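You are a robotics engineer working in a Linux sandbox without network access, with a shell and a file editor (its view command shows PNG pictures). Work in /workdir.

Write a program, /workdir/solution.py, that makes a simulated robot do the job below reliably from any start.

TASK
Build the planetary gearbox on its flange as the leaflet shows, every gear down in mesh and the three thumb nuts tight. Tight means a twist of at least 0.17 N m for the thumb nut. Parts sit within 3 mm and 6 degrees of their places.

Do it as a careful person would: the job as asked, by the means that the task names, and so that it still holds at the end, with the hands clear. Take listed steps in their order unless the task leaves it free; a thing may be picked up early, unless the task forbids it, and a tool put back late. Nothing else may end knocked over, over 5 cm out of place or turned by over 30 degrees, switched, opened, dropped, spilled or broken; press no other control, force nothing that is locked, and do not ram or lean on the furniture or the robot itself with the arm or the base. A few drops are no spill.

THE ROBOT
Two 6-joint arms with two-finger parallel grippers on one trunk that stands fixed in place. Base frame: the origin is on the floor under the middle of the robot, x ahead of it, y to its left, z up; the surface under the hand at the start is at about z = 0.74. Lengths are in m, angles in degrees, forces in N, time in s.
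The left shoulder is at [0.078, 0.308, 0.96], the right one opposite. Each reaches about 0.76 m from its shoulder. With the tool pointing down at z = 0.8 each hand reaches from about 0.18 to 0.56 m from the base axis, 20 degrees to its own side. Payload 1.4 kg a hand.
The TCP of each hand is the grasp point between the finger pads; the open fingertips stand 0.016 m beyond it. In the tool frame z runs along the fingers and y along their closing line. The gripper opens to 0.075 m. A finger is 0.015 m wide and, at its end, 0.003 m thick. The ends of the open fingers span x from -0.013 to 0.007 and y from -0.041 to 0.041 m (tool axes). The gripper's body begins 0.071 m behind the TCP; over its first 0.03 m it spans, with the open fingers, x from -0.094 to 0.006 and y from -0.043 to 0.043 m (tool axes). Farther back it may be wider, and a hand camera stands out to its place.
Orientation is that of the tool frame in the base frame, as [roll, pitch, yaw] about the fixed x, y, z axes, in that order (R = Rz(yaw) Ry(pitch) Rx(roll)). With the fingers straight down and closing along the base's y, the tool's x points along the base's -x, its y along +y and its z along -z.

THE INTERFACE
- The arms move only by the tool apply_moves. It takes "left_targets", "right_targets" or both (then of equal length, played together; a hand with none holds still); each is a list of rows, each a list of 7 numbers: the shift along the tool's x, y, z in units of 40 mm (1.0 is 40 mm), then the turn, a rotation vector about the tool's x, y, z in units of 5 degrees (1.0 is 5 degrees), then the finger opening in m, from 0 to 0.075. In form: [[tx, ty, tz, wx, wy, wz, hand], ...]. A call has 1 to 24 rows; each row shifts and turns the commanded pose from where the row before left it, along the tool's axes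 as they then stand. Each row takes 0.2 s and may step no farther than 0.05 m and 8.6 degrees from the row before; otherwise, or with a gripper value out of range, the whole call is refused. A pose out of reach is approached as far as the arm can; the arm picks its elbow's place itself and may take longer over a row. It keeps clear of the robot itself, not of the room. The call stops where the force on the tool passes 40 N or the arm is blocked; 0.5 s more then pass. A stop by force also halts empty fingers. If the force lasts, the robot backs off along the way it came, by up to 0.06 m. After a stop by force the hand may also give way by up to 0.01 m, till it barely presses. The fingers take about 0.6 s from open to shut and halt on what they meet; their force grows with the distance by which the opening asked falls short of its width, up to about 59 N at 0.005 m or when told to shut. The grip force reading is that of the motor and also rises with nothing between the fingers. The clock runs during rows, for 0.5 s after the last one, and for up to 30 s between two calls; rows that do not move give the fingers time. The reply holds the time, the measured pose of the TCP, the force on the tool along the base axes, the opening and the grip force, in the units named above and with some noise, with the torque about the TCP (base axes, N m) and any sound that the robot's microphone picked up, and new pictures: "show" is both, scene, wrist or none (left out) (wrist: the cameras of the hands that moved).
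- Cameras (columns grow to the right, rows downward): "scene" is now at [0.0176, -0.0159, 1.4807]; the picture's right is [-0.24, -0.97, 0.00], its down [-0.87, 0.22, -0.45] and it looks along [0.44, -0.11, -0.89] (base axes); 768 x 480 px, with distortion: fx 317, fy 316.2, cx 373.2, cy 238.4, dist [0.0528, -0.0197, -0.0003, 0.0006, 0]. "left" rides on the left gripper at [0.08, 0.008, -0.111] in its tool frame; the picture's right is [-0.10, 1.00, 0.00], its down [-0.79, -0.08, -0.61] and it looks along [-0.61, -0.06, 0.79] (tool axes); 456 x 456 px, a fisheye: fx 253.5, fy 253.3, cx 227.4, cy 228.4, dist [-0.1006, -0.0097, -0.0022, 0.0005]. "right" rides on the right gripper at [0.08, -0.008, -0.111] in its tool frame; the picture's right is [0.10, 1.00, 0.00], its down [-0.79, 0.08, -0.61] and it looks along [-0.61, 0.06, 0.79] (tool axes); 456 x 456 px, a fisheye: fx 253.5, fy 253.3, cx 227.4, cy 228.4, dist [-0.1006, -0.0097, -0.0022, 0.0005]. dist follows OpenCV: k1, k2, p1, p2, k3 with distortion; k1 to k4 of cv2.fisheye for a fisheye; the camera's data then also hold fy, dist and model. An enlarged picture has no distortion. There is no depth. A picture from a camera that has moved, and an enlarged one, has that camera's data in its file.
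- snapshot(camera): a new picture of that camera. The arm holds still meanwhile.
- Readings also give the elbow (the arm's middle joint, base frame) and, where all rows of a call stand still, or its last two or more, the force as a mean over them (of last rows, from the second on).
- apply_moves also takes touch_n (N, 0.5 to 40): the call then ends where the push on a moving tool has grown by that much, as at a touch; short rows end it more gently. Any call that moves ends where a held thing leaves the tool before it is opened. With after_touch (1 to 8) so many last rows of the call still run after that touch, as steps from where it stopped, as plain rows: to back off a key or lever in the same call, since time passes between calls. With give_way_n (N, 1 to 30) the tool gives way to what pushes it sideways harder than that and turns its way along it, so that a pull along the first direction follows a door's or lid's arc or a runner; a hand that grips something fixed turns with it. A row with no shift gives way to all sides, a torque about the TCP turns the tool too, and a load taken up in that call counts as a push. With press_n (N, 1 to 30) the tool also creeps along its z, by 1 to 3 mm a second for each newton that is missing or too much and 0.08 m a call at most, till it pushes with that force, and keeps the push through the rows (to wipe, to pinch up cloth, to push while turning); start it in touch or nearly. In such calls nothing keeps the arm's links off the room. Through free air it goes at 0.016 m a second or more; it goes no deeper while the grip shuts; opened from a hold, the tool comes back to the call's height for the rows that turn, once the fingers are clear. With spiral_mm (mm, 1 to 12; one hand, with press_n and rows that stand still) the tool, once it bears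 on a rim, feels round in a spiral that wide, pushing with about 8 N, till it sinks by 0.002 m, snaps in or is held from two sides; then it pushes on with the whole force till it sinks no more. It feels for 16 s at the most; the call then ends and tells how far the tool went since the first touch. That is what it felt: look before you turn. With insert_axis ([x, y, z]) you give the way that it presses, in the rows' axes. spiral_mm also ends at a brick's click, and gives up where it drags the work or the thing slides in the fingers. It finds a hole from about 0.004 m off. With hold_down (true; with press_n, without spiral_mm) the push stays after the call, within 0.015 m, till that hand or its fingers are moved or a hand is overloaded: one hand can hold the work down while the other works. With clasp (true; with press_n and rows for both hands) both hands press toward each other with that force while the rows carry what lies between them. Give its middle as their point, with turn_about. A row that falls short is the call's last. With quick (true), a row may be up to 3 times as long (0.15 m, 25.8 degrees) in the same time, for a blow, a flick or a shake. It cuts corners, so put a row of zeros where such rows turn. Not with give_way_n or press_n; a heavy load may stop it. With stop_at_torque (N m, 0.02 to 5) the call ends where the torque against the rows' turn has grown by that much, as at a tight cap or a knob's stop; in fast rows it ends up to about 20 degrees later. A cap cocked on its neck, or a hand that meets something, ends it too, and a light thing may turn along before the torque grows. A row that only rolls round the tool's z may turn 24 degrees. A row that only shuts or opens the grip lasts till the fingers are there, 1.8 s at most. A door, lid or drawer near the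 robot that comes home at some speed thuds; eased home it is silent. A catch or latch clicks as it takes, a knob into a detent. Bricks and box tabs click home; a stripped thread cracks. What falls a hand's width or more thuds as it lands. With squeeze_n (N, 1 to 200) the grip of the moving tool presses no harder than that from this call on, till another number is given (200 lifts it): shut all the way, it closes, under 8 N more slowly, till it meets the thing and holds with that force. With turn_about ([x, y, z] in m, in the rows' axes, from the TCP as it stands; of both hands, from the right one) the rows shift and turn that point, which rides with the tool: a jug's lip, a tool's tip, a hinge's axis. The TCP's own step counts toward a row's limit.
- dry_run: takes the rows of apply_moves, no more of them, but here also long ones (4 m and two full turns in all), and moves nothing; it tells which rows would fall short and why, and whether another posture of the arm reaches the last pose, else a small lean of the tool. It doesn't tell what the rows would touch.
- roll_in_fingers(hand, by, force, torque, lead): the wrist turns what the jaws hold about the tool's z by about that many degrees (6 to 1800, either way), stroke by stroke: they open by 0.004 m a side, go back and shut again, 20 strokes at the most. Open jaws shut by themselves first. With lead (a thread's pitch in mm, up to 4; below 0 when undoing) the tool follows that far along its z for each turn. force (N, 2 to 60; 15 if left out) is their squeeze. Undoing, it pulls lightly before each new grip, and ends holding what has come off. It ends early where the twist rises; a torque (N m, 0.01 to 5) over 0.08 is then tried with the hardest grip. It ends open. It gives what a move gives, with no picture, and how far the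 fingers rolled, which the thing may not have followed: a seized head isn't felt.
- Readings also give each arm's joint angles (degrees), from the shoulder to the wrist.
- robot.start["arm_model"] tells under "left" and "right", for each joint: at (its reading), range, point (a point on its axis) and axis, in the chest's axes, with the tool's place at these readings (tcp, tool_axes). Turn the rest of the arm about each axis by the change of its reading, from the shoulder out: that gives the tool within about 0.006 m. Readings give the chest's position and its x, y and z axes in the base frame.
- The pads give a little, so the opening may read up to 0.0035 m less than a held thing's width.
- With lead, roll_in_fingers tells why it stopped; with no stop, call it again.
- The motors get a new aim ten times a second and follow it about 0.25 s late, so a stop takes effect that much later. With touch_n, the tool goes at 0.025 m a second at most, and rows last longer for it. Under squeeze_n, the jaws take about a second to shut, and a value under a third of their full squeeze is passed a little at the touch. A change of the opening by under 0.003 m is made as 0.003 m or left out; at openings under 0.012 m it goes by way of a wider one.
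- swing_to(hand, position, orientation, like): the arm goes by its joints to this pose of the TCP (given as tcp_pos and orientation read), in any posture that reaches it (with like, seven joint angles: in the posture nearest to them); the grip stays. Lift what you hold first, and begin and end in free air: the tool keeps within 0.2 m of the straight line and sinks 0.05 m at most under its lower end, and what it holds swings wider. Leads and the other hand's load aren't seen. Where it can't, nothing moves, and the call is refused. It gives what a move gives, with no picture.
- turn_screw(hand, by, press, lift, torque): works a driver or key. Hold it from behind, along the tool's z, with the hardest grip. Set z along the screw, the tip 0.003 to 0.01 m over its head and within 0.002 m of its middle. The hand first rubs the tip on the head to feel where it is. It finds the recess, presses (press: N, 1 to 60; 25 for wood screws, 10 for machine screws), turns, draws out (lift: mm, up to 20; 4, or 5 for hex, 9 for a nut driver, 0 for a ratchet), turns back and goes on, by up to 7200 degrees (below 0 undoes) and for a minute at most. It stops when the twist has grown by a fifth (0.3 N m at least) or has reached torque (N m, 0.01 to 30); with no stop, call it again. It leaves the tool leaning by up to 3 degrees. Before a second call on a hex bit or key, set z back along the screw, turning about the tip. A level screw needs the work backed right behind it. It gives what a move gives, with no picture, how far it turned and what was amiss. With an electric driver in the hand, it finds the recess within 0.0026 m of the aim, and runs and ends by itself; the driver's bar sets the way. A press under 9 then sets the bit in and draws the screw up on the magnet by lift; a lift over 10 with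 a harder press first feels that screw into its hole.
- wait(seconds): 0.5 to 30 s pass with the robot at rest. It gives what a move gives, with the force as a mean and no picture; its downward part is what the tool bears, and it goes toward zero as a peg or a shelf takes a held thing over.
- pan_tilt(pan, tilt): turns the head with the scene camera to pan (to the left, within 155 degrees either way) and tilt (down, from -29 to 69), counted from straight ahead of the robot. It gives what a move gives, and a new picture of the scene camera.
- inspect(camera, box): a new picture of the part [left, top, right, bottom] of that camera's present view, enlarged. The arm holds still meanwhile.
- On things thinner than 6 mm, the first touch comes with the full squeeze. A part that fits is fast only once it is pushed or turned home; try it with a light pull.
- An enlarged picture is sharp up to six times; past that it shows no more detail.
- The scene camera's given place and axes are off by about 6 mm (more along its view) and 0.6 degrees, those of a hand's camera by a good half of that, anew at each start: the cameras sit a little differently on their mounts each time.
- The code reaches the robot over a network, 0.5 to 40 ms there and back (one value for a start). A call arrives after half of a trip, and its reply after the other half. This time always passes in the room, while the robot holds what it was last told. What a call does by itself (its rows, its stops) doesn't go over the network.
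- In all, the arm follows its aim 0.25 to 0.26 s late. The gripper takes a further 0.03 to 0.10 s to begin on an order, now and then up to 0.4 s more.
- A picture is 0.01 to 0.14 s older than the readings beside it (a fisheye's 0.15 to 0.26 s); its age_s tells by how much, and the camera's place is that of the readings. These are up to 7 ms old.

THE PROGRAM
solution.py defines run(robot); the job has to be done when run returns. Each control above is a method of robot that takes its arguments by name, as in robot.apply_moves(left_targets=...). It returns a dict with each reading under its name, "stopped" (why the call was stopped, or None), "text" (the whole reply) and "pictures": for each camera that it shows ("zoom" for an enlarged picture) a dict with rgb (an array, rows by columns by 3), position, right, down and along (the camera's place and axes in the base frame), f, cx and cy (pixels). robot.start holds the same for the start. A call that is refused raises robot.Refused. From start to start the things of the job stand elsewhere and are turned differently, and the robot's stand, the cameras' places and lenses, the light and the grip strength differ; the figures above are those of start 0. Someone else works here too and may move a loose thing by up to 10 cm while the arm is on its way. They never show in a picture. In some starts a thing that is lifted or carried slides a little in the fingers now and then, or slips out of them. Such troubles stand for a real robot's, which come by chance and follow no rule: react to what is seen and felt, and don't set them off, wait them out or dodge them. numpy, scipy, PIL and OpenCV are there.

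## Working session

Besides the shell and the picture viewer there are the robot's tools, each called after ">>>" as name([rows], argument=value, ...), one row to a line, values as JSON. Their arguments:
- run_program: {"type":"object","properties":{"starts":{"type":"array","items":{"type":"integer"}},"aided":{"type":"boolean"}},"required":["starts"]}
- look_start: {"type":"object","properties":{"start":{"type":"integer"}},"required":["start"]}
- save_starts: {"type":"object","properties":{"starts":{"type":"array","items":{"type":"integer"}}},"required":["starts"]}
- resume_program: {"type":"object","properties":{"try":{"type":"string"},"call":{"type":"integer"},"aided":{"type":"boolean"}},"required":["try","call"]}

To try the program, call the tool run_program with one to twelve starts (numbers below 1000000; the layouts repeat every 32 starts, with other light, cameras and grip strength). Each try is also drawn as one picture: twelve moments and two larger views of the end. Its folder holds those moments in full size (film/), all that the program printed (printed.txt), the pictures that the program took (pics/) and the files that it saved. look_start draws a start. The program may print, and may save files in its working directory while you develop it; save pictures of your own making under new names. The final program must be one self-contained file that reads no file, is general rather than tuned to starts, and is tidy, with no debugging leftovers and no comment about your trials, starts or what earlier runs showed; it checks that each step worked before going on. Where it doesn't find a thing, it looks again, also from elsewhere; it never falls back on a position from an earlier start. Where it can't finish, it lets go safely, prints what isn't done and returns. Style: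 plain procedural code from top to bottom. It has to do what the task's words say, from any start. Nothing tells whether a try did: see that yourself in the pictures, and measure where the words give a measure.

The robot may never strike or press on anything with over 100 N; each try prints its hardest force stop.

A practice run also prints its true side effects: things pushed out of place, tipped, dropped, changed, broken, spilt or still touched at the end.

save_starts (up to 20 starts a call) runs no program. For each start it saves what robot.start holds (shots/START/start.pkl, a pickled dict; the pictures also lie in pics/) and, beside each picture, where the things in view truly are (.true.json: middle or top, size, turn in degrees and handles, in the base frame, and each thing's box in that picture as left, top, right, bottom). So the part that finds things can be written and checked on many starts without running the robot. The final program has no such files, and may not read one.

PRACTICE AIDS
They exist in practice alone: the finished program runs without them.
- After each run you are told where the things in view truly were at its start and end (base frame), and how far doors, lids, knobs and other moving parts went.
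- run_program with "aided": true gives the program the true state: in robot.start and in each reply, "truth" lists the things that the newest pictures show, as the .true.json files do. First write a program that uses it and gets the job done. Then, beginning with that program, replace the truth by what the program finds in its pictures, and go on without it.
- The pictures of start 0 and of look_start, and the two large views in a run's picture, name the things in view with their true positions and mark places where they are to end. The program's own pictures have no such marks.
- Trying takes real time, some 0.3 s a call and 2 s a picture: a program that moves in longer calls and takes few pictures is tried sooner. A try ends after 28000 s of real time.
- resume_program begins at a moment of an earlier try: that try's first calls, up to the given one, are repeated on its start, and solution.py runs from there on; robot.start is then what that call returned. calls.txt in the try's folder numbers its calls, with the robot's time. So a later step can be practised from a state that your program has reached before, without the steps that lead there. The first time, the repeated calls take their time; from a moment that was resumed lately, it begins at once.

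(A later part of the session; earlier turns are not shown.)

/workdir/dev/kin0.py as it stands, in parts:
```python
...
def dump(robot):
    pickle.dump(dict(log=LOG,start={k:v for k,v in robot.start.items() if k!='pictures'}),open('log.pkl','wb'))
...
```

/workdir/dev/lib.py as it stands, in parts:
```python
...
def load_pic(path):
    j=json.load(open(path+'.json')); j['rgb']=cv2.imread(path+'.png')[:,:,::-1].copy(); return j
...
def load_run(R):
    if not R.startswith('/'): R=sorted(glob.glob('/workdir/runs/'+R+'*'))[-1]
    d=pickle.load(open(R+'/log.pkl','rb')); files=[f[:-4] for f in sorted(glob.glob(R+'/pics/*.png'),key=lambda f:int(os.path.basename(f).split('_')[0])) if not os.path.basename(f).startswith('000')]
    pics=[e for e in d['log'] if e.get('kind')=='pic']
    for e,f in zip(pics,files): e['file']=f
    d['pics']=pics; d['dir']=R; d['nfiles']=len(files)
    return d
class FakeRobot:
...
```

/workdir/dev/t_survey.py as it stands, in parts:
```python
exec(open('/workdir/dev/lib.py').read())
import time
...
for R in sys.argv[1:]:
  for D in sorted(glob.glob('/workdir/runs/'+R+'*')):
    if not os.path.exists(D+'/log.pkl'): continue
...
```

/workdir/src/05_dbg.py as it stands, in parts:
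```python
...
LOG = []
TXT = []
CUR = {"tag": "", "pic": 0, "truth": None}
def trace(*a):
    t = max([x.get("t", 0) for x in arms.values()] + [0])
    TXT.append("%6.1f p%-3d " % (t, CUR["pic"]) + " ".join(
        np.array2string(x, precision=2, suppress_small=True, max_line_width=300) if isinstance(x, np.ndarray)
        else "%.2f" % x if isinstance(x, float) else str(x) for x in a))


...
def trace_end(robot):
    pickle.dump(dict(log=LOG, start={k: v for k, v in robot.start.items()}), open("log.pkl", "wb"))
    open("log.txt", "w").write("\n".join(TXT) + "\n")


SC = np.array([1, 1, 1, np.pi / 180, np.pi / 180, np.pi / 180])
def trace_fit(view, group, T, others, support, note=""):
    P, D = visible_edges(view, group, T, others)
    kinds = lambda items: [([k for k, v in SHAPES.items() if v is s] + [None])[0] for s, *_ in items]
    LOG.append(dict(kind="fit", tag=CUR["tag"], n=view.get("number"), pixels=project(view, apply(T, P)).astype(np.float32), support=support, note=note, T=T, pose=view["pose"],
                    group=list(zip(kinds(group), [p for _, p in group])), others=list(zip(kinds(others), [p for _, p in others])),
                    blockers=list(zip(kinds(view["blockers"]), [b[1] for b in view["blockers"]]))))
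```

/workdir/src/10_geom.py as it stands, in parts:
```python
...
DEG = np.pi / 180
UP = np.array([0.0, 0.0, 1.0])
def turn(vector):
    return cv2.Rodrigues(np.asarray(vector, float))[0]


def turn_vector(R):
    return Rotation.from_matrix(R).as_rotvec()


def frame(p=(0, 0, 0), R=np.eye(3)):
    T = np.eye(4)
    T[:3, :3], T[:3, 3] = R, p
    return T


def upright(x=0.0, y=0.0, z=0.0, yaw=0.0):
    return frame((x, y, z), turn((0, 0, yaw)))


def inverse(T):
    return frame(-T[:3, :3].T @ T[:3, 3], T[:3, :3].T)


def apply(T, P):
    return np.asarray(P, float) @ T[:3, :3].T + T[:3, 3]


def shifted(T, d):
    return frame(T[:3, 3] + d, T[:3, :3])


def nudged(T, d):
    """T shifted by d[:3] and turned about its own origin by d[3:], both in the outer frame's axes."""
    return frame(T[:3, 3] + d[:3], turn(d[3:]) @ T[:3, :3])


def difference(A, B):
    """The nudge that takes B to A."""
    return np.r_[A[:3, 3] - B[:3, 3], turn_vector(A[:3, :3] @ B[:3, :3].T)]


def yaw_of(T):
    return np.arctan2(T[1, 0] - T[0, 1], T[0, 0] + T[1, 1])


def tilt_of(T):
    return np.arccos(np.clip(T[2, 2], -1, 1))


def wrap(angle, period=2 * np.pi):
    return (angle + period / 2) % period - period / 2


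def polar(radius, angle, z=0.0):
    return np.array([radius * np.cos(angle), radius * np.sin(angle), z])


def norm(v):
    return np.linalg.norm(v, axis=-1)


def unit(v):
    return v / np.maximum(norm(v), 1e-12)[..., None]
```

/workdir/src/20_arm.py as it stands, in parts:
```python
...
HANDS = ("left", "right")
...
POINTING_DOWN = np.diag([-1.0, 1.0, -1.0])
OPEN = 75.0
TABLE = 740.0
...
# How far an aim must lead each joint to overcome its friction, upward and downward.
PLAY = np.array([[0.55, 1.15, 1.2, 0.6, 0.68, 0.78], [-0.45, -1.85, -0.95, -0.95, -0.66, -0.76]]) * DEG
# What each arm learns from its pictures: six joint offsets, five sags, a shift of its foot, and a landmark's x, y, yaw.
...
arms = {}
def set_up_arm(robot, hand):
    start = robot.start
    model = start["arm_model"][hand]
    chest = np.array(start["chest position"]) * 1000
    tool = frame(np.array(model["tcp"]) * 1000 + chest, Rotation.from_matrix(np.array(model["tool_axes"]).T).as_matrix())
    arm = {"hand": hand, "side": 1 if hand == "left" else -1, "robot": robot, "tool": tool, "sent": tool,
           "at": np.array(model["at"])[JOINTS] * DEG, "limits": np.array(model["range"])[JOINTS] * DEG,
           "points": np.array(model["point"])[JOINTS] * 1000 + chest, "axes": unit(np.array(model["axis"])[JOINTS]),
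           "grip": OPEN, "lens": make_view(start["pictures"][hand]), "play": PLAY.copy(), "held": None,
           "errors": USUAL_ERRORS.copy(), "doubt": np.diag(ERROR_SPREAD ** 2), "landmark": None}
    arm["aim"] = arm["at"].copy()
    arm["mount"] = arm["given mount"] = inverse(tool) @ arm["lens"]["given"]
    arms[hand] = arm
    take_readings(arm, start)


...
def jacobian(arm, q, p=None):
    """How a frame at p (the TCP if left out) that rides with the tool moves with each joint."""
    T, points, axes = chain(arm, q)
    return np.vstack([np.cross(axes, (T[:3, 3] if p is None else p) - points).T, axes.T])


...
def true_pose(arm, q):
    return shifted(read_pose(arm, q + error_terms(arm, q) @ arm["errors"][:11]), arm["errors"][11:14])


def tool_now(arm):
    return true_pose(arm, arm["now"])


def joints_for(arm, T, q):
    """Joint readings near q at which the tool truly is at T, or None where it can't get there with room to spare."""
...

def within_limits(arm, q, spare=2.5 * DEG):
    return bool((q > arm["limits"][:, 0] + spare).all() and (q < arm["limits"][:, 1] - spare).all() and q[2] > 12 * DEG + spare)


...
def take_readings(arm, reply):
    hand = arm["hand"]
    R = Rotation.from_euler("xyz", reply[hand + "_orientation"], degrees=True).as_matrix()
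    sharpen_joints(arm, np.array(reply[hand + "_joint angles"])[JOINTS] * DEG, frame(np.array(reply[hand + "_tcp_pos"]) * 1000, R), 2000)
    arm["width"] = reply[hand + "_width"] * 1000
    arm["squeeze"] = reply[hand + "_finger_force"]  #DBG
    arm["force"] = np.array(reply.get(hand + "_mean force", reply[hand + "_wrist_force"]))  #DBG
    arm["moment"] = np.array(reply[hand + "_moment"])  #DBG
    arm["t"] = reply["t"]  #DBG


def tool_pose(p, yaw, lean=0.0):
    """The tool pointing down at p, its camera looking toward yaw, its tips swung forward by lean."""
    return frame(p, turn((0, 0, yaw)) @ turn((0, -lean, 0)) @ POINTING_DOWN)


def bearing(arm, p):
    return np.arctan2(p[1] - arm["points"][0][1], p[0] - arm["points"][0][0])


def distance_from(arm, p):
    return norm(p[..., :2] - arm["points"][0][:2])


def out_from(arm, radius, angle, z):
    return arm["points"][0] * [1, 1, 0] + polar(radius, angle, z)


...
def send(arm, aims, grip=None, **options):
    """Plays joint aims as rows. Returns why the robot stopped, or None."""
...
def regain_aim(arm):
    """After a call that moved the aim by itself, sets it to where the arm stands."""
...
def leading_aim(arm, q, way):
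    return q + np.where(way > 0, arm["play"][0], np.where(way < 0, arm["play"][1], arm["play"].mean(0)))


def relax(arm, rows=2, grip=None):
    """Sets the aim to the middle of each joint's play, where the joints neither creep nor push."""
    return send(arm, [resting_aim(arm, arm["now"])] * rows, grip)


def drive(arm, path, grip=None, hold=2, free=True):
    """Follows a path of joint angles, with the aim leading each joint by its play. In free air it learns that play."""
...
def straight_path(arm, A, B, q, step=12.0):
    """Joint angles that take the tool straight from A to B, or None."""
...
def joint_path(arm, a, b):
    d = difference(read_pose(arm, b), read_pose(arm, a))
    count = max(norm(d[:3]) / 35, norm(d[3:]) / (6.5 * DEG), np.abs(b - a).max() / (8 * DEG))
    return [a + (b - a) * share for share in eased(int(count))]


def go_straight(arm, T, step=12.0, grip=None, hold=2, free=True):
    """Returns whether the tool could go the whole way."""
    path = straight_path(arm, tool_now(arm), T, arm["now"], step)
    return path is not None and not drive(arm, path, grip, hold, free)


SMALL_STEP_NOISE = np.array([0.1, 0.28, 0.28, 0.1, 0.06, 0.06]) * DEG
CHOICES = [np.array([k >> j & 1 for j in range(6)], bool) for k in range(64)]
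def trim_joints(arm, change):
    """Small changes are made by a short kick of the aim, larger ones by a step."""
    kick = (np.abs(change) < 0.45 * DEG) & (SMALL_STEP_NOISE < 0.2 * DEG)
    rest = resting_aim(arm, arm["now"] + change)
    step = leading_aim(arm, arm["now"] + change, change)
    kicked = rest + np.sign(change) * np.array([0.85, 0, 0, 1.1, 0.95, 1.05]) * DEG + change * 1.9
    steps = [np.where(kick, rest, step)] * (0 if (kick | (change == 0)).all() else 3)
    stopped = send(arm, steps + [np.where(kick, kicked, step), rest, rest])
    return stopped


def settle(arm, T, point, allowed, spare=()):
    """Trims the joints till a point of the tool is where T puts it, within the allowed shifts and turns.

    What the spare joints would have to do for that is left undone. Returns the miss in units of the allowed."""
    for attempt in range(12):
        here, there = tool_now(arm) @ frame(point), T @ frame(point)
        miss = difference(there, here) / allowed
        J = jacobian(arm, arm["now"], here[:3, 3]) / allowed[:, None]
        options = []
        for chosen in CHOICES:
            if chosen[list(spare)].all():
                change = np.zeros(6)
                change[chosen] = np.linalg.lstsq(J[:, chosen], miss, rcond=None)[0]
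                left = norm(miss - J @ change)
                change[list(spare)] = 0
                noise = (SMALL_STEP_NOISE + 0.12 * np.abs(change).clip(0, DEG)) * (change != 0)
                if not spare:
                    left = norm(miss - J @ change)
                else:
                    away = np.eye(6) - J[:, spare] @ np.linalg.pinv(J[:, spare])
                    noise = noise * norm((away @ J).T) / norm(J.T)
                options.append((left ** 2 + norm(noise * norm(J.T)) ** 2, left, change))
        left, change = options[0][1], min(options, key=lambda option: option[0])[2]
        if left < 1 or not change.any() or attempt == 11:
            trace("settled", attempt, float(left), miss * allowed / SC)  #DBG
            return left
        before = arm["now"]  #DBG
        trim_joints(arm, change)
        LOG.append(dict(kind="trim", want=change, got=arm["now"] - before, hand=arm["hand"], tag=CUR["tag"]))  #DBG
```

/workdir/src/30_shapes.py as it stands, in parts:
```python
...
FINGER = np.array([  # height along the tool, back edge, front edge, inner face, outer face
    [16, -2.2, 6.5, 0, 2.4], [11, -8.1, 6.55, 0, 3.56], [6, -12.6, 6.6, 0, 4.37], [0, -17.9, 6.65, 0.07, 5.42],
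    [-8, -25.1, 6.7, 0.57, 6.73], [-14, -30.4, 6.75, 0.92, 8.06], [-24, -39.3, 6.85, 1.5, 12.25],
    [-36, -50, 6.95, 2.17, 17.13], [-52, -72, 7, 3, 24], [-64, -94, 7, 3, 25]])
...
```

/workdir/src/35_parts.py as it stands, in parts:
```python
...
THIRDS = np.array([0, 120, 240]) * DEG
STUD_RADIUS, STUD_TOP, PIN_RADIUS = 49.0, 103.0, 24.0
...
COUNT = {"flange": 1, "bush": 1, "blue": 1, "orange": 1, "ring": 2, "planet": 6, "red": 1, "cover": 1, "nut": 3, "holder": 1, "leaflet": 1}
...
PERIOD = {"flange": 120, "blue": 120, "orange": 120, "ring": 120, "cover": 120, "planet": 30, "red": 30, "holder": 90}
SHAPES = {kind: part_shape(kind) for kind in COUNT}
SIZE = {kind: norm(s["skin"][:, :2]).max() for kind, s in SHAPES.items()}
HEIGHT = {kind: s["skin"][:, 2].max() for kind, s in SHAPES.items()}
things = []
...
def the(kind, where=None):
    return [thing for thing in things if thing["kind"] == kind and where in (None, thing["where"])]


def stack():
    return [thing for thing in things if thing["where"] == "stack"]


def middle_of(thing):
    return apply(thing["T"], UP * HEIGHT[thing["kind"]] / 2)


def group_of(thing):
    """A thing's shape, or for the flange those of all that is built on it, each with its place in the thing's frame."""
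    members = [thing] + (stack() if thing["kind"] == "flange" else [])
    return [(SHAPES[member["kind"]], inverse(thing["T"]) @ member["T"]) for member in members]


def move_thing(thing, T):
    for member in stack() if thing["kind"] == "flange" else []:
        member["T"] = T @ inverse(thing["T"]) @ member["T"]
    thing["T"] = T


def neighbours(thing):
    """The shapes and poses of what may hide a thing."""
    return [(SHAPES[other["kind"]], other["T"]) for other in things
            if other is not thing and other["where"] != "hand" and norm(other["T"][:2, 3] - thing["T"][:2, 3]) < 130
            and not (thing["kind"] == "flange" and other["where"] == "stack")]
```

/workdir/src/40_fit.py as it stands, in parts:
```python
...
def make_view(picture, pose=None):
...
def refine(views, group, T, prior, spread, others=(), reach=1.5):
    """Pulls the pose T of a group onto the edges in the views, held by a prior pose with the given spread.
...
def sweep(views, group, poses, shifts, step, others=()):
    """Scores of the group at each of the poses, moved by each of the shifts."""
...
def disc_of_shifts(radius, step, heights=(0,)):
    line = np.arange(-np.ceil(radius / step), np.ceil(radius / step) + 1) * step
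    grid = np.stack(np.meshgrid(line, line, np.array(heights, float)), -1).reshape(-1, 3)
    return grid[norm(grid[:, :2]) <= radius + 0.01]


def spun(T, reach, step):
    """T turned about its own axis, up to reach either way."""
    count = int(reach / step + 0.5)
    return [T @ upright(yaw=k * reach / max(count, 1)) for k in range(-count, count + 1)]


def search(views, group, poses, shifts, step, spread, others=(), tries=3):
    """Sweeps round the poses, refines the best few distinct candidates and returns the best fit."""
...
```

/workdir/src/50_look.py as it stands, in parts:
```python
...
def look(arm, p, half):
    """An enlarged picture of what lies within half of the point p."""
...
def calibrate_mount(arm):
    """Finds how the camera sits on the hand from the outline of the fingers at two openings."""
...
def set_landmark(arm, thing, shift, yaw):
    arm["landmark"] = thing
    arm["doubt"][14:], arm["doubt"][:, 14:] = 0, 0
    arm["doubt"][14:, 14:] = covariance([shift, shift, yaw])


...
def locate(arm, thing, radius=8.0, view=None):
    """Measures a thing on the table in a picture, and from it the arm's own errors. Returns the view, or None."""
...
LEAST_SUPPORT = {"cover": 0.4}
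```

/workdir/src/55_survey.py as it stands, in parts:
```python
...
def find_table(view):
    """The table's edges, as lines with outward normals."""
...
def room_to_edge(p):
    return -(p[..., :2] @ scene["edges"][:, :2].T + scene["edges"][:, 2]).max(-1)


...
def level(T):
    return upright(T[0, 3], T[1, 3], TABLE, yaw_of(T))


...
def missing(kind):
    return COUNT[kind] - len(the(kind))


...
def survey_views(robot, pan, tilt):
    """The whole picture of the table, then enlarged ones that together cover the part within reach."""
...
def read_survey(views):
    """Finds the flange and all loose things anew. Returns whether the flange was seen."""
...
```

```bash
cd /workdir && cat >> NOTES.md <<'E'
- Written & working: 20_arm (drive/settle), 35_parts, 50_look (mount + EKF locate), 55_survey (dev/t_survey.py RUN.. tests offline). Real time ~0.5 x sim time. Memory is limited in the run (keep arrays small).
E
python3 - <<'E'
s=open('/workdir/src/20_arm.py').read()
s=s.replace("q[2] > 12 * DEG + spare","q[2] > 26 * DEG")
s=s.replace("PLAY = np.array([[0.55, 1.15, 1.2, 0.6, 0.68, 0.78], [-0.45, -1.85, -0.95, -0.95, -0.66, -0.76]]) * DEG","PLAY = np.array([[0.45, 1.2, 0.85, 0.85, 0.72, 0.8], [-0.45, -1.45, -1.2, -0.72, -0.72, -0.8]]) * DEG")
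s=s.replace("np.array([0.85, 0, 0, 1.1, 0.95, 1.05]) * DEG + change * 1.9","np.array([0.8, 0, 0, 1.1, 0.95, 1.05]) * DEG + change * [1.1, 0, 0, 1.6, 1.8, 1.7]")
s=s.replace('''    stopped = send(arm, steps + [np.where(kick, kicked, step), rest, rest])
    return stopped
''','''    send(arm, steps + [np.where(kick, kicked, step), rest, rest])
''')
a=s.index("def settle(")
s=s[:a]+'''def settle(arm, T, point, allowed, last_joint=None):
    """Trims the joints till a point of the tool is where T puts it, within the allowed shifts and turns.

    What last_joint would have to do for that is left for later. Returns how many trims it took."""
    for trims in range(8):
        here, there = tool_now(arm) @ frame(point), T @ frame(point)
        miss = difference(there, here) / allowed
        J = jacobian(arm, arm["now"], here[:3, 3]) / allowed[:, None]
        if last_joint is not None:
            across = np.eye(6) - np.outer(unit(J[:, last_joint]), unit(J[:, last_joint]))
            miss, J = across @ miss, across @ J
        options = []
        for chosen in CHOICES:
            if last_joint is None or not chosen[last_joint]:
                change = np.zeros(6)
                change[chosen] = np.linalg.lstsq(J[:, chosen], miss, rcond=None)[0]
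                noise = (SMALL_STEP_NOISE + 0.12 * np.abs(change).clip(0, DEG)) * chosen * norm(J.T)
                options.append((norm(miss - J @ change) ** 2 + 0.7 * norm(noise) ** 2, change))
        change = min(options, key=lambda option: option[0])[1]
        if norm(miss) < 1 or not change.any():
            break
        before = arm["now"]  #DBG
        trim_joints(arm, change)
        LOG.append(dict(kind="trim", want=change, got=arm["now"] - before, hand=arm["hand"], tag=CUR["tag"]))  #DBG
    trace("   settled", trims, miss * allowed / SC)  #DBG
    return trims
'''
s=s.replace('''def within_limits(''','''def reachable(arm, T):
    """As joints_for, from the posture that the arm usually has there."""
    way = bearing(arm, T[:3, 3])
    return joints_for(arm, T, np.array([-way, 45 * DEG, 75 * DEG, 50 * DEG, 90 * DEG, wrap(heading_of(T) - way)]))


def within_limits(''')
s=s.replace('''def bearing(arm, p):''','''def heading_of(T):
    return np.arctan2(-T[0, 1], T[1, 1])


def bearing(arm, p):''')
open('/workdir/src/20_arm.py','w').write(s)
E
cat > src/60_plan.py <<'E'


# ---------------------------------------------------------------- keeping clear, and choosing grips and places

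PAD = np.array([-0.5, 0.0, 16.0])
# The gripper's body, its camera and the wrist, as boxes in the tool's frame with some room round them.
HAND_BOXES = np.array([[(-100, -50, -101), (12, 50, -66)], [(8, -38, -160), (112, 38, -88)], [(-100, -55, -300), (15, 55, -101)]], float)
# For each kind: how far from its axis it is gripped, how high the fingertips are for building it in and for moving it, its width there.
GRIP = {"flange": (49, 27, 27, 5), "bush": (0, 11, 7, 38), "blue": (0, 19, 19, 58), "orange": (0, 17, 13, 58),
        "ring": (39.3, 15.5, 13, 9.5), "planet": (0, 10, 4, 26.3), "red": (0, 26, 26, 9.8), "cover": (0, 16.5, 16.5, 26),
        "nut": (0, 4, 3, 23.6)}
BUILDING_LEANS = (0, 8, 16)
MOVING_LEANS = (0, 10, 20, 28, 36, 43, 50)
work = {"spot": None, "keep free": []}


def corners_of(boxes):
    return np.array([(x, y, z) for low, high in boxes for x in (low[0], high[0]) for y in (low[1], high[1]) for z in (low[2], high[2])])


def obstacles(p=None, skip=None):
    near = [apply(thing["T"], SHAPES[thing["kind"]]["skin"]) for thing in things if thing["where"] != "hand" and thing is not skip]
    points = np.vstack(near + [np.zeros((1, 3))])
    return points if p is None else points[norm(points[:, :2] - p[:2]) < np.clip(130 + 2 * (points[:, 2] - p[2]), 130, 350)]


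def load_boxes(arm):
    if not arm["held"]:
        return np.zeros((0, 2, 3))
    points = apply(arm["hold"], SHAPES[arm["held"]["kind"]]["skin"])
    return np.array([[points.min(0), points.max(0)]])


def lowest(T, width, load=()):
    """How high above the table the lowest point of the hand and its load is."""
    fingers = [(x, side * width / 2, z) for z, back, front, _, _ in FINGER for x in (back, front) for side in (1, -1)]
    return apply(T, np.vstack([fingers, corners_of([*HAND_BOXES, *load])]))[:, 2].min() - TABLE


def clearance(T, width, points, load=()):
    """How far the hand at T, opened to width, stays from the points."""
    if len(points) == 0:
        return 99.0
    P = apply(inverse(T), points)
    back, front, inner, outer = (np.interp(-P[:, 2], -FINGER[:, 0], FINGER[:, k]) for k in (1, 2, 3, 4))
    across = np.abs(P[:, 1]) - width / 2
    gaps = np.stack([np.maximum(0.72 * (back - P[:, 0]), P[:, 0] - front), np.maximum(inner - across, across - outer),
                     np.maximum(P[:, 2] - 16, -70 - P[:, 2])], 1)
    return min(norm(gap.clip(0)).min() for gap in [gaps] + [np.maximum(low - P, P - high) for low, high in [*HAND_BOXES, *load]])


def route(arm, T, height, pull):
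    """Joint angles to T by way of poses that high above the table and that far drawn in, or None."""
    stations = [arm["now"]]
    for U in (tool_now(arm), T) if height else ():
        lift = max(0, height - lowest(U, arm["grip"], load_boxes(arm))) * UP
        for inward in range(pull, 400, 20):
            q = reachable(arm, shifted(U, lift - polar(np.clip(distance_from(arm, U[:3, 3]) - 280, 0, inward), bearing(arm, U[:3, 3]))))
            if q is not None:
                stations.append(q)
                break
    stations.append(reachable(arm, T))
    if stations[-1] is None:
        return None
    return [q for a, b in zip(stations, stations[1:]) if np.abs(a - b).max() > 0.2 * DEG or b is stations[-1] for q in joint_path(arm, a, b)]


def travel(arm, T, grip=None):
    """Takes the hand to T by the lowest way that keeps clear of everything."""
    for other in arms.values():
        if other is not arm and not other["parked"] and not arm.get("parking"):
            park(other)
    points, load = obstacles(), load_boxes(arm)
    width = arm["width"] if grip is None else grip
    room_at = lambda U: min(clearance(U, width, points, load), lowest(U, width, load))
    wanted, best = min(14, room_at(tool_now(arm)) - 2, room_at(T) - 2), (-99, None)
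    for height, pull in ((0, 0), (75, 0), (135, 0), (135, 80), (160, 200)):
        path = route(arm, T, height, pull)
        if path is None:
            raise RuntimeError("a pose is out of reach")
        poses = [true_pose(arm, (a + b) / 2) for a, b in zip(path, path[1:])] + [true_pose(arm, q) for q in path]
        away = np.array([min(norm(U[:3, 3] - T[:3, 3]), norm(U[:3, 3] - tool_now(arm)[:3, 3])) for U in poses])
        spare = (np.array([room_at(U) for U in poses]) - np.minimum(wanted + 0.3 * away, 20)).min()
        best = max(best, (spare, path), key=lambda option: option[0])
        if spare >= 0:
            break
    trace("   travel", arm["hand"], height, pull, "spare", float(best[0]), "rows", len(best[1]), T[:3, 3])  #DBG
    arm["parked"] = False
    if drive(arm, best[1], grip):
        raise RuntimeError("the arm was stopped on its way")
    relax(arm)


def park(arm):
    """Swings an arm out to its side, away from the other one and out of the head's view."""
    if not arm["parked"]:
        arm["parking"] = True
        if not things:
            drive(arm, joint_path(arm, arm["now"], reachable(arm, tool_pose(out_from(arm, 230, bearing(arm, tool_now(arm)[:3, 3]), 990), heading_of(tool_now(arm))))))
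        travel(arm, tool_pose(out_from(arm, 240, arm["side"] * 65 * DEG, 960), arm["side"] * 65 * DEG))
        arm["parked"], arm["parking"] = True, False


def grips(kind, leans, building):
    """The tool's poses in a part's frame at which it can be gripped, each with its lean."""
    radius, height = GRIP[kind][0], GRIP[kind][1 if building else 2]
    for heading in (np.arange(15, 360, 30) if kind == "planet" else np.arange(5, 360, 10)) * DEG:
        ways = THIRDS if kind == "flange" else (heading + 90 * DEG, heading - 90 * DEG) if radius else (0,)
        for way in ways:
            for lean in np.array(leans) * DEG:
                yield tool_pose(polar(radius, way, height + 7 * abs(np.sin(lean))), heading, lean) @ frame(-PAD), lean


def opening_for(kind, room):
    return min(OPEN, max(14, GRIP[kind][3] + 2 * room))


def pose_cost(arm, T, width, points, known):
    """How awkward a pose of the hand is; infinite where it would touch something or is plainly out of reach."""
    wrist = apply(T, [-44, 0, -240])
    way = bearing(arm, wrist)
    stretch, twist = norm(wrist - out_from(arm, 20, way, arm["points"][1][2])), abs(wrap(heading_of(T) - way))
    if stretch > 520 or twist > 108 * DEG or distance_from(arm, T[:3, 3]) < 230:
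        return np.inf
    key = (T[:3] * [200, 200, 200, 1]).round().tobytes()
    if key not in known:
        known[key] = clearance(shifted(T, 3.5 * UP), width, points) if lowest(T, width) > 1 else 0
    if known[key] < 2.5:
        return np.inf
    return (max(0, stretch - 450) / 40) ** 2 + (twist / (70 * DEG)) ** 2 + (max(0, 9 - known[key]) / 3) ** 2


def can_work_at(arm, T, lift):
    return all(reachable(arm, shifted(T, d)) is not None for d in (lift * UP, polar(4, bearing(arm, T[:3, 3]), -4)))


def plan_transfer(thing, seats, leans, building, hands=HANDS, lift=30):
    """The best arm, grip and seat for taking a thing to one of the seats, given as (cost, pose), or None."""
    kind, options, known = thing["kind"], [], {}
    here = obstacles(thing["T"][:3, 3])
    there = {S[:3, 3].round().tobytes(): S[:3, 3] for _, S in seats}
    there = {key: obstacles(p, thing) for key, p in there.items()}
    for hand in hands:
        arm = arms[hand]
        for G, lean in grips(kind, leans, building):
            cost = pose_cost(arm, thing["T"] @ G, opening_for(kind, 6), here, known) + (lean / ((14 if building else 30) * DEG)) ** 2
            if cost < np.inf:
                options.append((cost + 0.5 * arm["parked"], hand, G))
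    plans = []
    for cost, hand, G in sorted(options, key=lambda option: option[0]):
        if plans and cost + min(extra for extra, _ in seats) > plans[0][0]:
            break
        arm, ends = arms[hand], []
        if not can_work_at(arm, thing["T"] @ G, 30):
            continue
        for extra, S in seats:
            if not plans or cost + extra < plans[0][0]:
                ends.append((cost + extra + pose_cost(arm, S @ G, opening_for(kind, 3.5), there[S[:3, 3].round().tobytes()], known), S))
        for total, S in sorted(ends, key=lambda end: end[0])[:6]:
            if total < (plans[0][0] if plans else np.inf) and can_work_at(arm, S @ G, lift):
                plans = [(total, arm, G, S)]
    return plans[0][1:] if plans else None


def distance_to_way(P, a, b):
    """How far the points P lie, seen from above, from the line between a and b."""
    P, a, way = P[..., :2], a[:2], (b - a)[:2]
    return norm(P - a - np.clip((P - a) @ way / max(way @ way, 1e-9), 0, 1)[..., None] * way)


def in_the_way(P):
    """For each loose thing, whether it would hinder bringing the flange to each of the points P and building there."""
    start = the("flange")[0]["T"][:3, 3]
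    loose = [thing for thing in things if thing["where"] == "table" and thing["kind"] not in ("flange", "leaflet")]
    middles, sizes = np.array([middle_of(thing) for thing in loose]).reshape(-1, 3), np.array([SIZE[thing["kind"]] for thing in loose])
    return loose, np.array([distance_to_way(middles, start, p) < sizes + (78 if norm(p - start) > 1 else 0) for p in P])


def choose_work_spot():
    """A place for the flange where an upright hand reaches all of it, with few parts to move out of its way."""
    start = the("flange")[0]["T"][:3, 3]
    P = np.vstack([start, GRID[:200:5, 305:560:5].reshape(-1, 3)])
    near, far = np.sort([distance_from(arm, P) for arm in arms.values()], axis=0)
    P, near, far = (x[(room_to_edge(P) > 85) & (near > 300) & (near < 440)] for x in (P, near, far))
    loose, hinders = in_the_way(P)
    effort = np.array([1.0 if thing["kind"] in GRIP else 1e3 for thing in loose])
    cost = ((near - 365).clip(0) / 22) ** 2 + ((far - 420).clip(0) / 50) ** 2 + hinders @ effort + norm(P - start) / 150
    return P[cost.argmin()]


def free_places(thing):
    """Free places on the table for a thing, as (cost, point), the cheaper the better it can be built in from there."""
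    P, size = GRID[:270:7, 130:730:7].reshape(-1, 3), SIZE[thing["kind"]]
    room = np.minimum(room_to_edge(P) + 8, distance_to_way(P, the("flange")[0]["T"][:3, 3], work["spot"]) - 72) - size
    for other in things:
        if other["kind"] == "leaflet":
            x, y, _ = apply(inverse(other["T"]), P).T
            room = np.minimum(room, np.maximum(-x, np.abs(y) - 210) - 30 - size)
        elif other is not thing and other["where"] == "table":
            room = np.minimum(room, norm(P[:, :2] - middle_of(other)[:2]) - SIZE[other["kind"]] - size)
    cost = np.min([((distance_from(arm, P) - 420).clip(0) / 22) ** 2 + ((300 - distance_from(arm, P)).clip(0) / 15) ** 2 for arm in builders(thing)], axis=0)
    cost = cost + ((40 - room).clip(0) / 10) ** 2 + norm(P - thing["T"][:3, 3]) / 300
    places = []
    for k in np.argsort(np.where(room > 16, cost, np.inf))[:(room > 16).sum()]:
        if all(norm(P[k] - p) > 45 for _, p in places) and len(places) < 60:
            places.append((cost[k], P[k]))
    return places


def builders(thing):
    """The arms that are near enough to the work spot to build a thing in."""
    nearest, other = sorted(arms.values(), key=lambda arm: distance_from(arm, work["spot"]))
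    fit = distance_from(other, work["spot"]) < (430 if thing["kind"] == "nut" else 465) and thing.get("moves", 0) < 1
    return [nearest, other] if fit else [nearest]
E
cat > src/70_handle.py <<'E'


# ---------------------------------------------------------------- taking, moving and putting down

def allowed(across, height, tilt, yaw):
    return np.array([across, across, height, tilt * DEG, tilt * DEG, yaw * DEG])


def set_grip(arm, opening):
    """Moves the fingers and waits till they are still."""
    relax(arm, 5, opening)
    for _ in range(3):
        if abs(arm["width"] - opening) < 1.5 or (opening == 0 and arm["squeeze"] > 25):
            break
        relax(arm, 3)


def rise(arm, height):
    for share in (1, 0.7, 0.4, 0.2):
        if go_straight(arm, shifted(tool_now(arm), share * height * UP), 9):
            break
    relax(arm)


def find_loose(arm, thing):
    """Measures a thing that is not held, whether it stands on the table or not. Returns its pose as the hand sees it."""
    if thing["where"] == "table" and tilt_of(thing["T"]) < 3 * DEG:
        view = locate(arm, thing, 8 if arm["landmark"] is thing else 14) or locate(arm, thing, 35)
        if view is None:
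            raise RuntimeError(f"the {thing['kind']} is not where it was")
        return level(view["seen at"]) @ frame((view["seen at"][2, 3] - TABLE) * UP)
    view = look(arm, middle_of(thing), max(SIZE[thing["kind"]], HEIGHT[thing["kind"]] * 0.6) + 14)
    poses = spun(thing["T"], PERIOD.get(thing["kind"], 0) / 2 * DEG, 10 * DEG)
    T, support, _ = search([view], group_of(thing), poses, disc_of_shifts(12, 2), 2, allowed(8, 1, 6, 6), neighbours(thing))
    trace("find", thing["kind"], support, difference(T, thing["T"]) / SC)  #DBG
    trace_fit(view, group_of(thing), T, neighbours(thing), support)  #DBG
    if support < 0.55:
        raise RuntimeError(f"the {thing['kind']} is not where it was")
    thing["T"] = T
    return T


def above(arm, T, thing, gap):
    """The pose T raised till the fingertips are gap higher than a thing's top, or as far as the arm can."""
    top = apply(thing["T"], SHAPES[thing["kind"]]["skin"])[:, 2].max()
    lift = top + gap - apply(T, PAD)[2]
    for inward in range(0, 100, 10):
        U = shifted(T, lift * UP - polar(inward, bearing(arm, T[:3, 3])))
        if reachable(arm, U) is not None:
            return U
    raise RuntimeError(f"the {thing['kind']} is out of reach")


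def close_on(arm, thing, G):
    """Brings the open fingers round a thing at the grip G and shuts them."""
    kind = thing["kind"]
    roomy = clearance(thing["T"] @ G, opening_for(kind, 8), obstacles(thing["T"][:3, 3])) > 5
    travel(arm, above(arm, thing["T"] @ G, thing, 12), opening_for(kind, 8 if roomy else 5))
    seen_at = find_loose(arm, thing)
    T = seen_at @ G
    if norm((T - tool_now(arm))[:2, 3]) > 2.5:
        go_straight(arm, shifted(T, min(tool_now(arm)[2, 3] - T[2, 3], 30) * UP), 8, hold=0)
    if not go_straight(arm, T, 6):
        raise RuntimeError(f"the hand could not get down to the {kind}")
    relax(arm)
    if tool_now(arm)[2, 3] - T[2, 3] > 4.5:
        raise RuntimeError(f"the fingers landed on something by the {kind}")
    settle(arm, T, PAD, allowed(1.8, 1.1, 1.2, 3))
    set_grip(arm, 0)
    trace("grip", kind, "width", arm["width"], "squeeze", arm["squeeze"], difference(tool_now(arm), T) / SC)  #DBG
    if abs(arm["width"] - GRIP[kind][3]) > 4:
        set_grip(arm, opening_for(kind, 8))
        raise RuntimeError(f"the fingers did not close on the {kind}")
    return seen_at


def take(arm, thing, G):
    seen_at = close_on(arm, thing, G)
    hold = inverse(tool_now(arm)) @ seen_at
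    # The pads draw the part to the middle between them and set it parallel to them.
    off = hold @ G
    arm["hold"] = frame((off[0, 3], 0, off[2, 3]), turn((0, turn_vector(off[:3, :3])[1], 0))) @ inverse(G)
    arm["held"], arm["landmark"], thing["where"] = thing, None, "hand"
    rise(arm, 30)
    check_hold(arm)


def check_hold(arm, view=None):
    """Measures how the held part sits in the fingers."""
    thing = arm["held"]
    kind = thing["kind"]
    if arm["width"] < 0.5 * GRIP[kind][3]:
        forget_held(arm)
        raise RuntimeError(f"the {kind} slipped out of the fingers")
    thing["T"] = T = tool_now(arm) @ arm["hold"]
    view = view or look(arm, middle_of(thing), max(SIZE[kind], HEIGHT[kind] * 0.6) + 6)
    view = dict(view, blockers=view["blockers"][:1])
    least, others = LEAST_SUPPORT.get(kind, 0.6), neighbours(thing)
    T, support, _ = search([view], group_of(thing), spun(T, 2 * DEG, 2 * DEG), disc_of_shifts(2.5, 0.8), 0.8, allowed(1.5, 0.8, 2, 4), others, tries=2)
    if support < least + 0.12:
        pivot = tool_now(arm) @ frame(PAD - 5 * UP)
        poses = [U for a in np.arange(-20, 21, 5) * DEG for U in spun(pivot @ frame(R=turn((0, a, 0))) @ inverse(pivot) @ thing["T"], 10 * DEG * (kind in PERIOD), 5 * DEG)]
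        wide = search([view], group_of(thing), poses, disc_of_shifts(8, 1.6, (-6, -3, 0, 3)), 1.6, allowed(4, 3, 4, 5), others, tries=4)
        T, support = wide[:2] if wide[1] > support + 0.03 else (T, support)
    if kind not in PERIOD:
        T = T @ upright(yaw=yaw_of(inverse(T) @ thing["T"]))
    trace("hold", kind, "sup", support, "change", difference(T, thing["T"]) / SC, "tilt", tilt_of(T) / DEG)  #DBG
    trace_fit(view, group_of(thing), T, others, support, "hold")  #DBG
    if support < least - 0.15:
        raise RuntimeError(f"the {kind} can't be made out in the fingers")
    thing["T"], arm["hold"] = T, inverse(tool_now(arm)) @ T


def forget_held(arm):
    things[:] = [thing for thing in things if thing is not arm["held"]]
    arm["held"] = None


def lower(arm, T, stride, wiggle=None):
    """Lowers the hand toward T stride by stride, pressing lightly where it is held up. Returns how far above T it ends."""
    stuck = 0
    while stuck < (5 if wiggle else 2):
        left = tool_now(arm)[2, 3] - T[2, 3]
        if left < 0.5 or (left < 1.6 and stuck):
            break
        goal = shifted(T, max(left - (min(5 + 1.5 * stuck, 9) if stuck else stride), -3.5) * UP)
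        path = straight_path(arm, shifted(T, left * UP), goal, arm["now"], 4)
        if path and wiggle and stuck > 1:
            swings = [joints_for(arm, wiggle(goal, share * (stuck - 1)), path[-1]) for share in (0.5, 1, 1, 0, -1, -1, -1, 0, 0)]
            path += [q for q in swings if q is not None]
        if path is None or drive(arm, path, free=False):
            raise RuntimeError("the hand was stopped on its way down")
        gained = left - (tool_now(arm)[2, 3] - T[2, 3])
        stuck = stuck + 1 if gained < 0.45 * min(stride, left + 1, 5) else 0
        trace("   lower", "left", float(left - gained), "stuck", stuck, difference(tool_now(arm), T)[[0, 1, 3, 4, 5]] / SC[[0, 1, 3, 4, 5]], "F", arm["force"])  #DBG
    return tool_now(arm)[2, 3] - T[2, 3]


def let_go(arm, where, room):
    thing = arm["held"]
    thing["T"], thing["where"], arm["held"] = tool_now(arm) @ arm["hold"], where, None
    set_grip(arm, opening_for(thing["kind"], room))
    return thing


def put_down(arm, S):
    kind = arm["held"]["kind"]
    travel(arm, shifted(S @ inverse(arm["hold"]), 22 * UP))
    check_hold(arm)
    T = S @ inverse(arm["hold"])
    if not go_straight(arm, shifted(T, 5 * UP), 6) or lower(arm, T, 6) > 5:
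        raise RuntimeError(f"the {kind} would not go down on the table")
    relax(arm)
    thing = let_go(arm, "table", 6)
    thing["T"] = S
    rise(arm, HEIGHT[kind] - GRIP[kind][2] + 20)
    find_loose(arm, thing)


def look_first(arm, thing, G):
    travel(arm, above(arm, thing["T"] @ G, thing, 35), OPEN)
    find_loose(arm, thing)


def shift_thing(thing):
    """Moves a thing to a free place from which it can better be built in."""
    def plan(hands):
        places = free_places(thing)
        seats = [(cost, frame(p, turn((0, 0, yaw + yaw_of(thing["T"]))))) for cost, p in places for yaw in np.arange(0, 360, 30) * DEG]
        leans = MOVING_LEANS
        if tilt_of(thing["T"]) > 15 * DEG:
            leans = range(-70, 71, 10)
            for cost, p in places:
                toward = bearing(min(builders(thing), key=lambda arm: distance_from(arm, p)), p) + np.pi
                for off in (0, 30, -30, 60, -60):
                    R = turn((0, 0, toward + off * DEG - np.arctan2(thing["T"][1, 2], thing["T"][0, 2])))
                    seats.append((cost + 6 + abs(off) / 30, frame(p + (thing["T"][2, 3] - TABLE) * UP, R @ thing["T"][:3, :3])))
        found = plan_transfer(thing, seats, leans, False, hands)
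        if found is None:
            raise RuntimeError(f"no way was found to move the {thing['kind']}")
        return found
    arm, G, _ = plan(HANDS)
    look_first(arm, thing, G)
    arm, G, S = plan([arm["hand"]])
    trace("SHIFT", thing["kind"], arm["hand"], thing["T"][:2, 3], "to", S[:2, 3], "lean", tilt_of(G @ frame(R=POINTING_DOWN)) / DEG)  #DBG
    take(arm, thing, G)
    put_down(arm, S)
    thing["moves"] = thing.get("moves", 0) + 1


def draw_flange():
    """Draws the flange over the table to the work spot by its foremost stud."""
    flange, options, known = the("flange")[0], [], {}
    way, points = (work["spot"] - flange["T"][:3, 3]), obstacles(flange["T"][:3, 3])
    for arm in arms.values():
        for G, lean in grips("flange", MOVING_LEANS, False):
            T = flange["T"] @ G
            ahead = unit(way[:2]) @ unit((apply(T, PAD) - flange["T"][:3, 3])[:2])
            cost = pose_cost(arm, T, opening_for("flange", 8), points, known) + 6 * (1 - ahead) + (lean / (30 * DEG)) ** 2
            options.append((cost + 2 * (1 - abs(np.cos(heading_of(T) - np.arctan2(way[1], way[0])))), arm["hand"], G))
    for cost, hand, G in sorted(options, key=lambda option: option[0]):
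        arm = arms[hand]
        if cost == np.inf:
            raise RuntimeError("the flange is out of reach")
        if can_work_at(arm, flange["T"] @ G, 90) and reachable(arm, shifted(flange["T"] @ G, way)) is not None:
            break
    trace("DRAW", hand, flange["T"][:2, 3], "to", work["spot"][:2], "lean", tilt_of(G @ frame(R=POINTING_DOWN)) / DEG)  #DBG
    close_on(arm, flange, G)
    held_at = tool_now(arm)
    for _ in range(int(norm(way) / 30) + 3):
        way, begin = work["spot"] - flange["T"][:3, 3], tool_now(arm)
        stud = apply(begin, PAD) - flange["T"][:3, 3]
        if norm(way) < 12 or abs(way[:2] @ unit(stud[:2])) < 6:
            break
        goal = frame(np.r_[begin[:2, 3] + (unit(way) * min(norm(way), 40))[:2], held_at[2, 3]], held_at[:3, :3])
        pull_to(arm, goal)
        move_thing(flange, shifted(flange["T"], (tool_now(arm) - begin)[:3, 3] * [1, 1, 0]))
        fit_drawn_flange(arm, flange)
    relax(arm, 4)
    set_grip(arm, opening_for("flange", 8))
    rise(arm, STUD_TOP - GRIP["flange"][1] + 15)
    set_landmark(arm, flange, 8, 10 * DEG)
    find_loose(arm, flange)


def pull_to(arm, T):
    """Moves toward T against a load, letting the aim run ahead of the joints by as much as it takes."""
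    for _ in range(14):
        left = difference(T, tool_now(arm))
        if norm(left[:2]) < 4:
            break
        left[:2] *= min(1, 9 / norm(left[:2]))
        q = joints_for(arm, nudged(tool_now(arm), left), arm["now"])
        if q is None:
            break
        aim = arm["now"] + (arm["aim"] - arm["now"] + q - arm["now"]).clip(-np.array([5, 6, 8, 20, 20, 10]) * DEG, np.array([5, 6, 8, 20, 20, 10]) * DEG)
        if send(arm, [(aim + arm["aim"]) / 2, aim, aim]):
            raise RuntimeError("the flange would not slide")
        trace("   pull", difference(T, tool_now(arm)) / SC, "lead", (arm["aim"] - arm["now"]) / DEG)  #DBG


def fit_drawn_flange(arm, flange):
    view = look(arm, middle_of(flange), 90)
    T, support, _ = search([view], group_of(flange), spun(flange["T"], 30 * DEG, 3.5 * DEG), disc_of_shifts(28, 3.5), 3.5, allowed(20, 4, 3, 20))
    trace("drawn", support, T[:3, 3], "tilt", tilt_of(T) / DEG)  #DBG
    trace_fit(view, group_of(flange), T, [], support)  #DBG
    if support > 0.45:
        move_thing(flange, level(T))
E
cat > src/80_build.py <<'E'


# ---------------------------------------------------------------- building the gearbox

STEPS = ["bush", "blue", "ring"] + ["planet"] * 3 + ["orange", "ring"] + ["planet"] * 3 + ["red", "cover"] + ["nut"] * 3
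STAGE_HEIGHT = 26.0
# Heights of a part's underside above the table: at home in the first stage, and where it first meets what it goes on.
HOME = {"bush": 10.4, "blue": 6.0, "ring": 20.0, "planet": 36.0, "orange": 38.0, "red": 62.0, "cover": 72.0, "nut": 87.0}
DEPTH = {"bush": 9.6, "blue": 22.0, "planet": 16.0, "orange": 16.0, "red": 18.0}
TURNS_FREELY = ("bush", "blue", "nut")
ORANGE_TEETH = 0 * DEG


def top_carrier():
    carriers = the("blue", "stack") + the("orange", "stack")
    return carriers[-1] if carriers else None


def meshed_planet(carrier, ring, third):
    """The pose of a planet on one of a carrier's pins with its teeth in the gaps of a ring's."""
    way, gap = yaw_of(carrier) + third, yaw_of(ring) + 5 * DEG
    return frame(apply(carrier, polar(PIN_RADIUS, third)) * [1, 1, 0] + (ring[2, 3] + HOME["planet"] - HOME["ring"]) * UP, turn((0, 0, 3 * gap - 2 * way)))


def seats_for(kind):
    """All poses in which the next part of this kind is at home, and how far above them it first meets the work."""
    F, rings = the("flange")[0]["T"], the("ring", "stack")
    centre = shifted(F, HOME[kind] * UP)
    if kind == "planet":
        taken_pins = [planet["third"] for planet in the("planet", "stack") if planet["carrier"] is top_carrier()]
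        homes = [meshed_planet(top_carrier()["T"], rings[-1]["T"], third) for third in THIRDS if third not in taken_pins]
    elif kind in ("orange", "red"):
        teeth = 4 * yaw_of(top_carrier()["T"]) - 3 * (yaw_of(rings[-1]["T"]) + 5 * DEG) + 15 * DEG - ORANGE_TEETH * (kind == "orange")
        homes = [upright(*top_carrier()["T"][:2, 3], centre[2, 3], teeth)]
    elif kind == "nut":
        studs = [centre @ frame(polar(STUD_RADIUS, third)) for third in THIRDS]
        homes = [S for S in studs if all(norm((S - nut["T"])[:2, 3]) > 20 for nut in the("nut", "stack"))]
    elif kind == "blue":
        homes = [upright(*the("bush")[0]["T"][:2, 3], centre[2, 3])]
    else:
        homes = [shifted(centre, STAGE_HEIGHT * len(rings) * (kind == "ring") * UP)]
    step = 10 if kind in TURNS_FREELY else 120 if kind in ("ring", "cover") else 30
    seats = [S @ upright(yaw=yaw * DEG) for S in homes for yaw in range(0, 360, step)]
    return seats, DEPTH.get(kind, TABLE + STUD_TOP - seats[0][2, 3])


def nearest_seat(kind, T):
    seats, depth = seats_for(kind)
    S = min(seats, key=lambda S: norm((S - T)[:2, 3]) + abs(wrap(yaw_of(S) - yaw_of(T))) / DEG / 10)
    return (upright(*S[:3, 3], yaw_of(T)) if kind in TURNS_FREELY else S), depth


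def see_work(arm, view=None):
    """Measures the flange and how the top carrier stands. Returns the view, and what takes the model's frame to the hand's."""
    flange = the("flange")[0]
    view = locate(arm, flange, 4 if arm["landmark"] is flange else 10, view) or locate(arm, flange, 30)
    if view is None:
        raise RuntimeError("the flange is not where it was")
    local = view["seen at"] @ inverse(flange["T"])
    carrier = top_carrier()
    if carrier and not the("cover", "stack"):
        planets = [planet for planet in the("planet", "stack") if planet["carrier"] is carrier]
        others = [(SHAPES[thing["kind"]], local @ thing["T"]) for thing in [flange] + stack() if not any(thing is own for own in [carrier] + planets)]
        placed = lambda T: [meshed_planet(T, the("ring", "stack")[-1]["T"], planet["third"]) for planet in planets]
        group_at = lambda T: [(SHAPES[carrier["kind"]], np.eye(4))] + [(SHAPES["planet"], inverse(T) @ U) for U in placed(T)]
        T = max(spun(carrier["T"], 12 * DEG, 1.5 * DEG), key=lambda T: sweep([view], group_at(T), [local @ T], disc_of_shifts(1, 0.7), 0.9, others).max())
        fit, support, _ = refine([view], group_at(T), local @ T, local @ T, allowed(0.5, 0.3, 0.4, 1.5), others, reach=0.9)
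        trace("   carrier", support, difference(inverse(local) @ fit, carrier["T"]) / SC)  #DBG
        trace_fit(view, group_at(T), fit, others, support)  #DBG
        if support > 0.4:
            fit = inverse(local) @ fit
            carrier["T"] = upright(*fit[:2, 3], carrier["T"][2, 3], yaw_of(fit))
            for planet, U in zip(planets, placed(carrier["T"])):
                planet["T"] = U
    return view, local


def aim_at_seat(arm, near):
    """Looks at the work and the held part. Returns the tool's pose with that part at home, the seat, and its depth."""
    thing = arm["held"]
    check_hold(arm)
    local = see_work(arm)[1]
    S, depth = nearest_seat(thing["kind"], near)
    return local @ S @ inverse(arm["hold"]), S, depth


def over_work(arm, T):
    """The pose T raised till the hand and its load clear the studs, and drawn in if the arm can't get that high."""
    lift = max(0, STUD_TOP + 16 - lowest(T, arm["width"], load_boxes(arm))) * UP
    for inward in range(0, 100, 10):
        U = shifted(T, lift - polar(inward, bearing(arm, T[:3, 3])))
        if reachable(arm, U) is not None:
            return U
    raise RuntimeError("the work is out of reach")


def line_up(arm, S, offset):
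    """Brings the held part just over its seat, so that turning the shoulder alone takes it in. Returns as aim_at_seat."""
    T, S, depth = aim_at_seat(arm, S)
    underside = arm["hold"][:3, 3]
    for _ in range(4):
        entry = shifted(T, depth * UP + offset)
        q = joints_for(arm, entry, arm["now"])
        if q is None:
            raise RuntimeError("the work is out of reach")
        hover = true_pose(arm, q - np.eye(6)[1] * 5.5 / distance_from(arm, entry[:3, 3]))
        miss = difference(hover, tool_now(arm))
        if norm(miss[:2]) > 3 or abs(miss[2]) > 3 or norm(miss[3:]) > 2 * DEG:
            if miss[2] < -25:
                go_straight(arm, shifted(hover, -miss[2] * 0.8 * UP), 8, hold=0)
            if not go_straight(arm, hover, 7):
                raise RuntimeError("the hand could not get down to the work")
            relax(arm)
            T, S, depth = aim_at_seat(arm, S)
        elif settle(arm, entry, underside, allowed(0.45, 0.45, 0.9, 0.45 if arm["held"]["kind"] in ("ring", "cover") else 1.5), 1) > 2:
            T, S, depth = aim_at_seat(arm, S)
        else:
            break
    return T, S, depth


def dip(arm, T):
    """Turns the shoulder alone till the tool would be as low as T."""
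    drop = (tool_now(arm)[2, 3] - T[2, 3]) / -jacobian(arm, arm["now"])[2, 1]
    aims = [leading_aim(arm, arm["now"] + np.eye(6)[1] * drop * share, np.eye(6)[1]) for share in (0.2, 0.5, 0.8, 1, 1, 1)]
    if send(arm, aims):
        raise RuntimeError("the hand was stopped on its way down")


def fit_in(arm, S):
    """Puts the held part on its seat and lets go."""
    kind = arm["held"]["kind"]
    travel(arm, over_work(arm, S @ inverse(arm["hold"])))
    for offset in [np.zeros(3)] * 2 + [polar(0.8, way * DEG) for way in (0, 180, 90, 270)]:
        T, S, depth = line_up(arm, S, offset)
        dip(arm, shifted(T, (depth - 3) * UP))
        trace("   dipped", float(tool_now(arm)[2, 3] - T[2, 3] - depth), difference(tool_now(arm), T) / SC)  #DBG
        axis = T @ arm["hold"]
        swing = (1 if kind in ("ring", "cover") else 4) * DEG
        left = lower(arm, T, 7 if depth < 25 else 12, lambda U, share: axis @ upright(yaw=swing * share) @ inverse(axis) @ U)
        trace("FIT", kind, "left", float(left), "of", float(depth))  #DBG
        if left < 2.5:
            break
        relax(arm)
        go_straight(arm, shifted(T, (depth + 6) * UP), 6)
        relax(arm)
    else:
        raise RuntimeError(f"the {kind} would not go in")
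    relax(arm)
    thing = let_go(arm, "stack", 3.5)
    thing["T"] = S
    if kind == "planet":
        thing["carrier"] = top_carrier()
        thing["third"] = min(THIRDS, key=lambda third: norm((apply(top_carrier()["T"], polar(PIN_RADIUS, third)) - S[:3, 3])[:2]))
    things[:] = [other for other in things if other is not thing] + [thing]
    go_straight(arm, shifted(T, 8 * UP), 5, hold=0)
    go_straight(arm, over_work(arm, T), 10)
    relax(arm)
    return thing


def check_seated(arm, thing):
    """Measures how high a part that was just built in sits above its seat."""
    view, local = see_work(arm)
    kind = thing["kind"]
    others = [(SHAPES[other["kind"]], local @ other["T"]) for other in the("flange") + stack() if other is not thing]
    poses = spun(local @ thing["T"], {"blue": 20, "orange": 16, "planet": 10, "red": 15}.get(kind, 0) * DEG, 4 * DEG)
    T, support, _ = search([view], group_of(thing), poses, np.outer(np.arange(-3, 20.0), UP), 1.0, allowed(0.4, 5, 1.5, 3), others)
    off = difference(inverse(local) @ T, thing["T"])
    trace("SEATED", kind, "sup", support, off / SC)  #DBG
    trace_fit(view, group_of(thing), T, others, support, "seated")  #DBG
    thing["T"] = nudged(thing["T"], off * [1, 1, 0, 0, 0, kind in PERIOD])
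    return off[2]


def plan_building(kind, candidates, hands=HANDS):
    seats, depth = seats_for(kind)
    for thing in candidates:
        leans = (0,) if kind == "nut" else BUILDING_LEANS if tilt_of(thing["T"]) < 15 * DEG else (-16, -8) + BUILDING_LEANS
        plan = plan_transfer(thing, [(0, S) for S in seats], leans, True, hands, depth + 14)
        if plan:
            return (thing, *plan)
    return None


def build_next():
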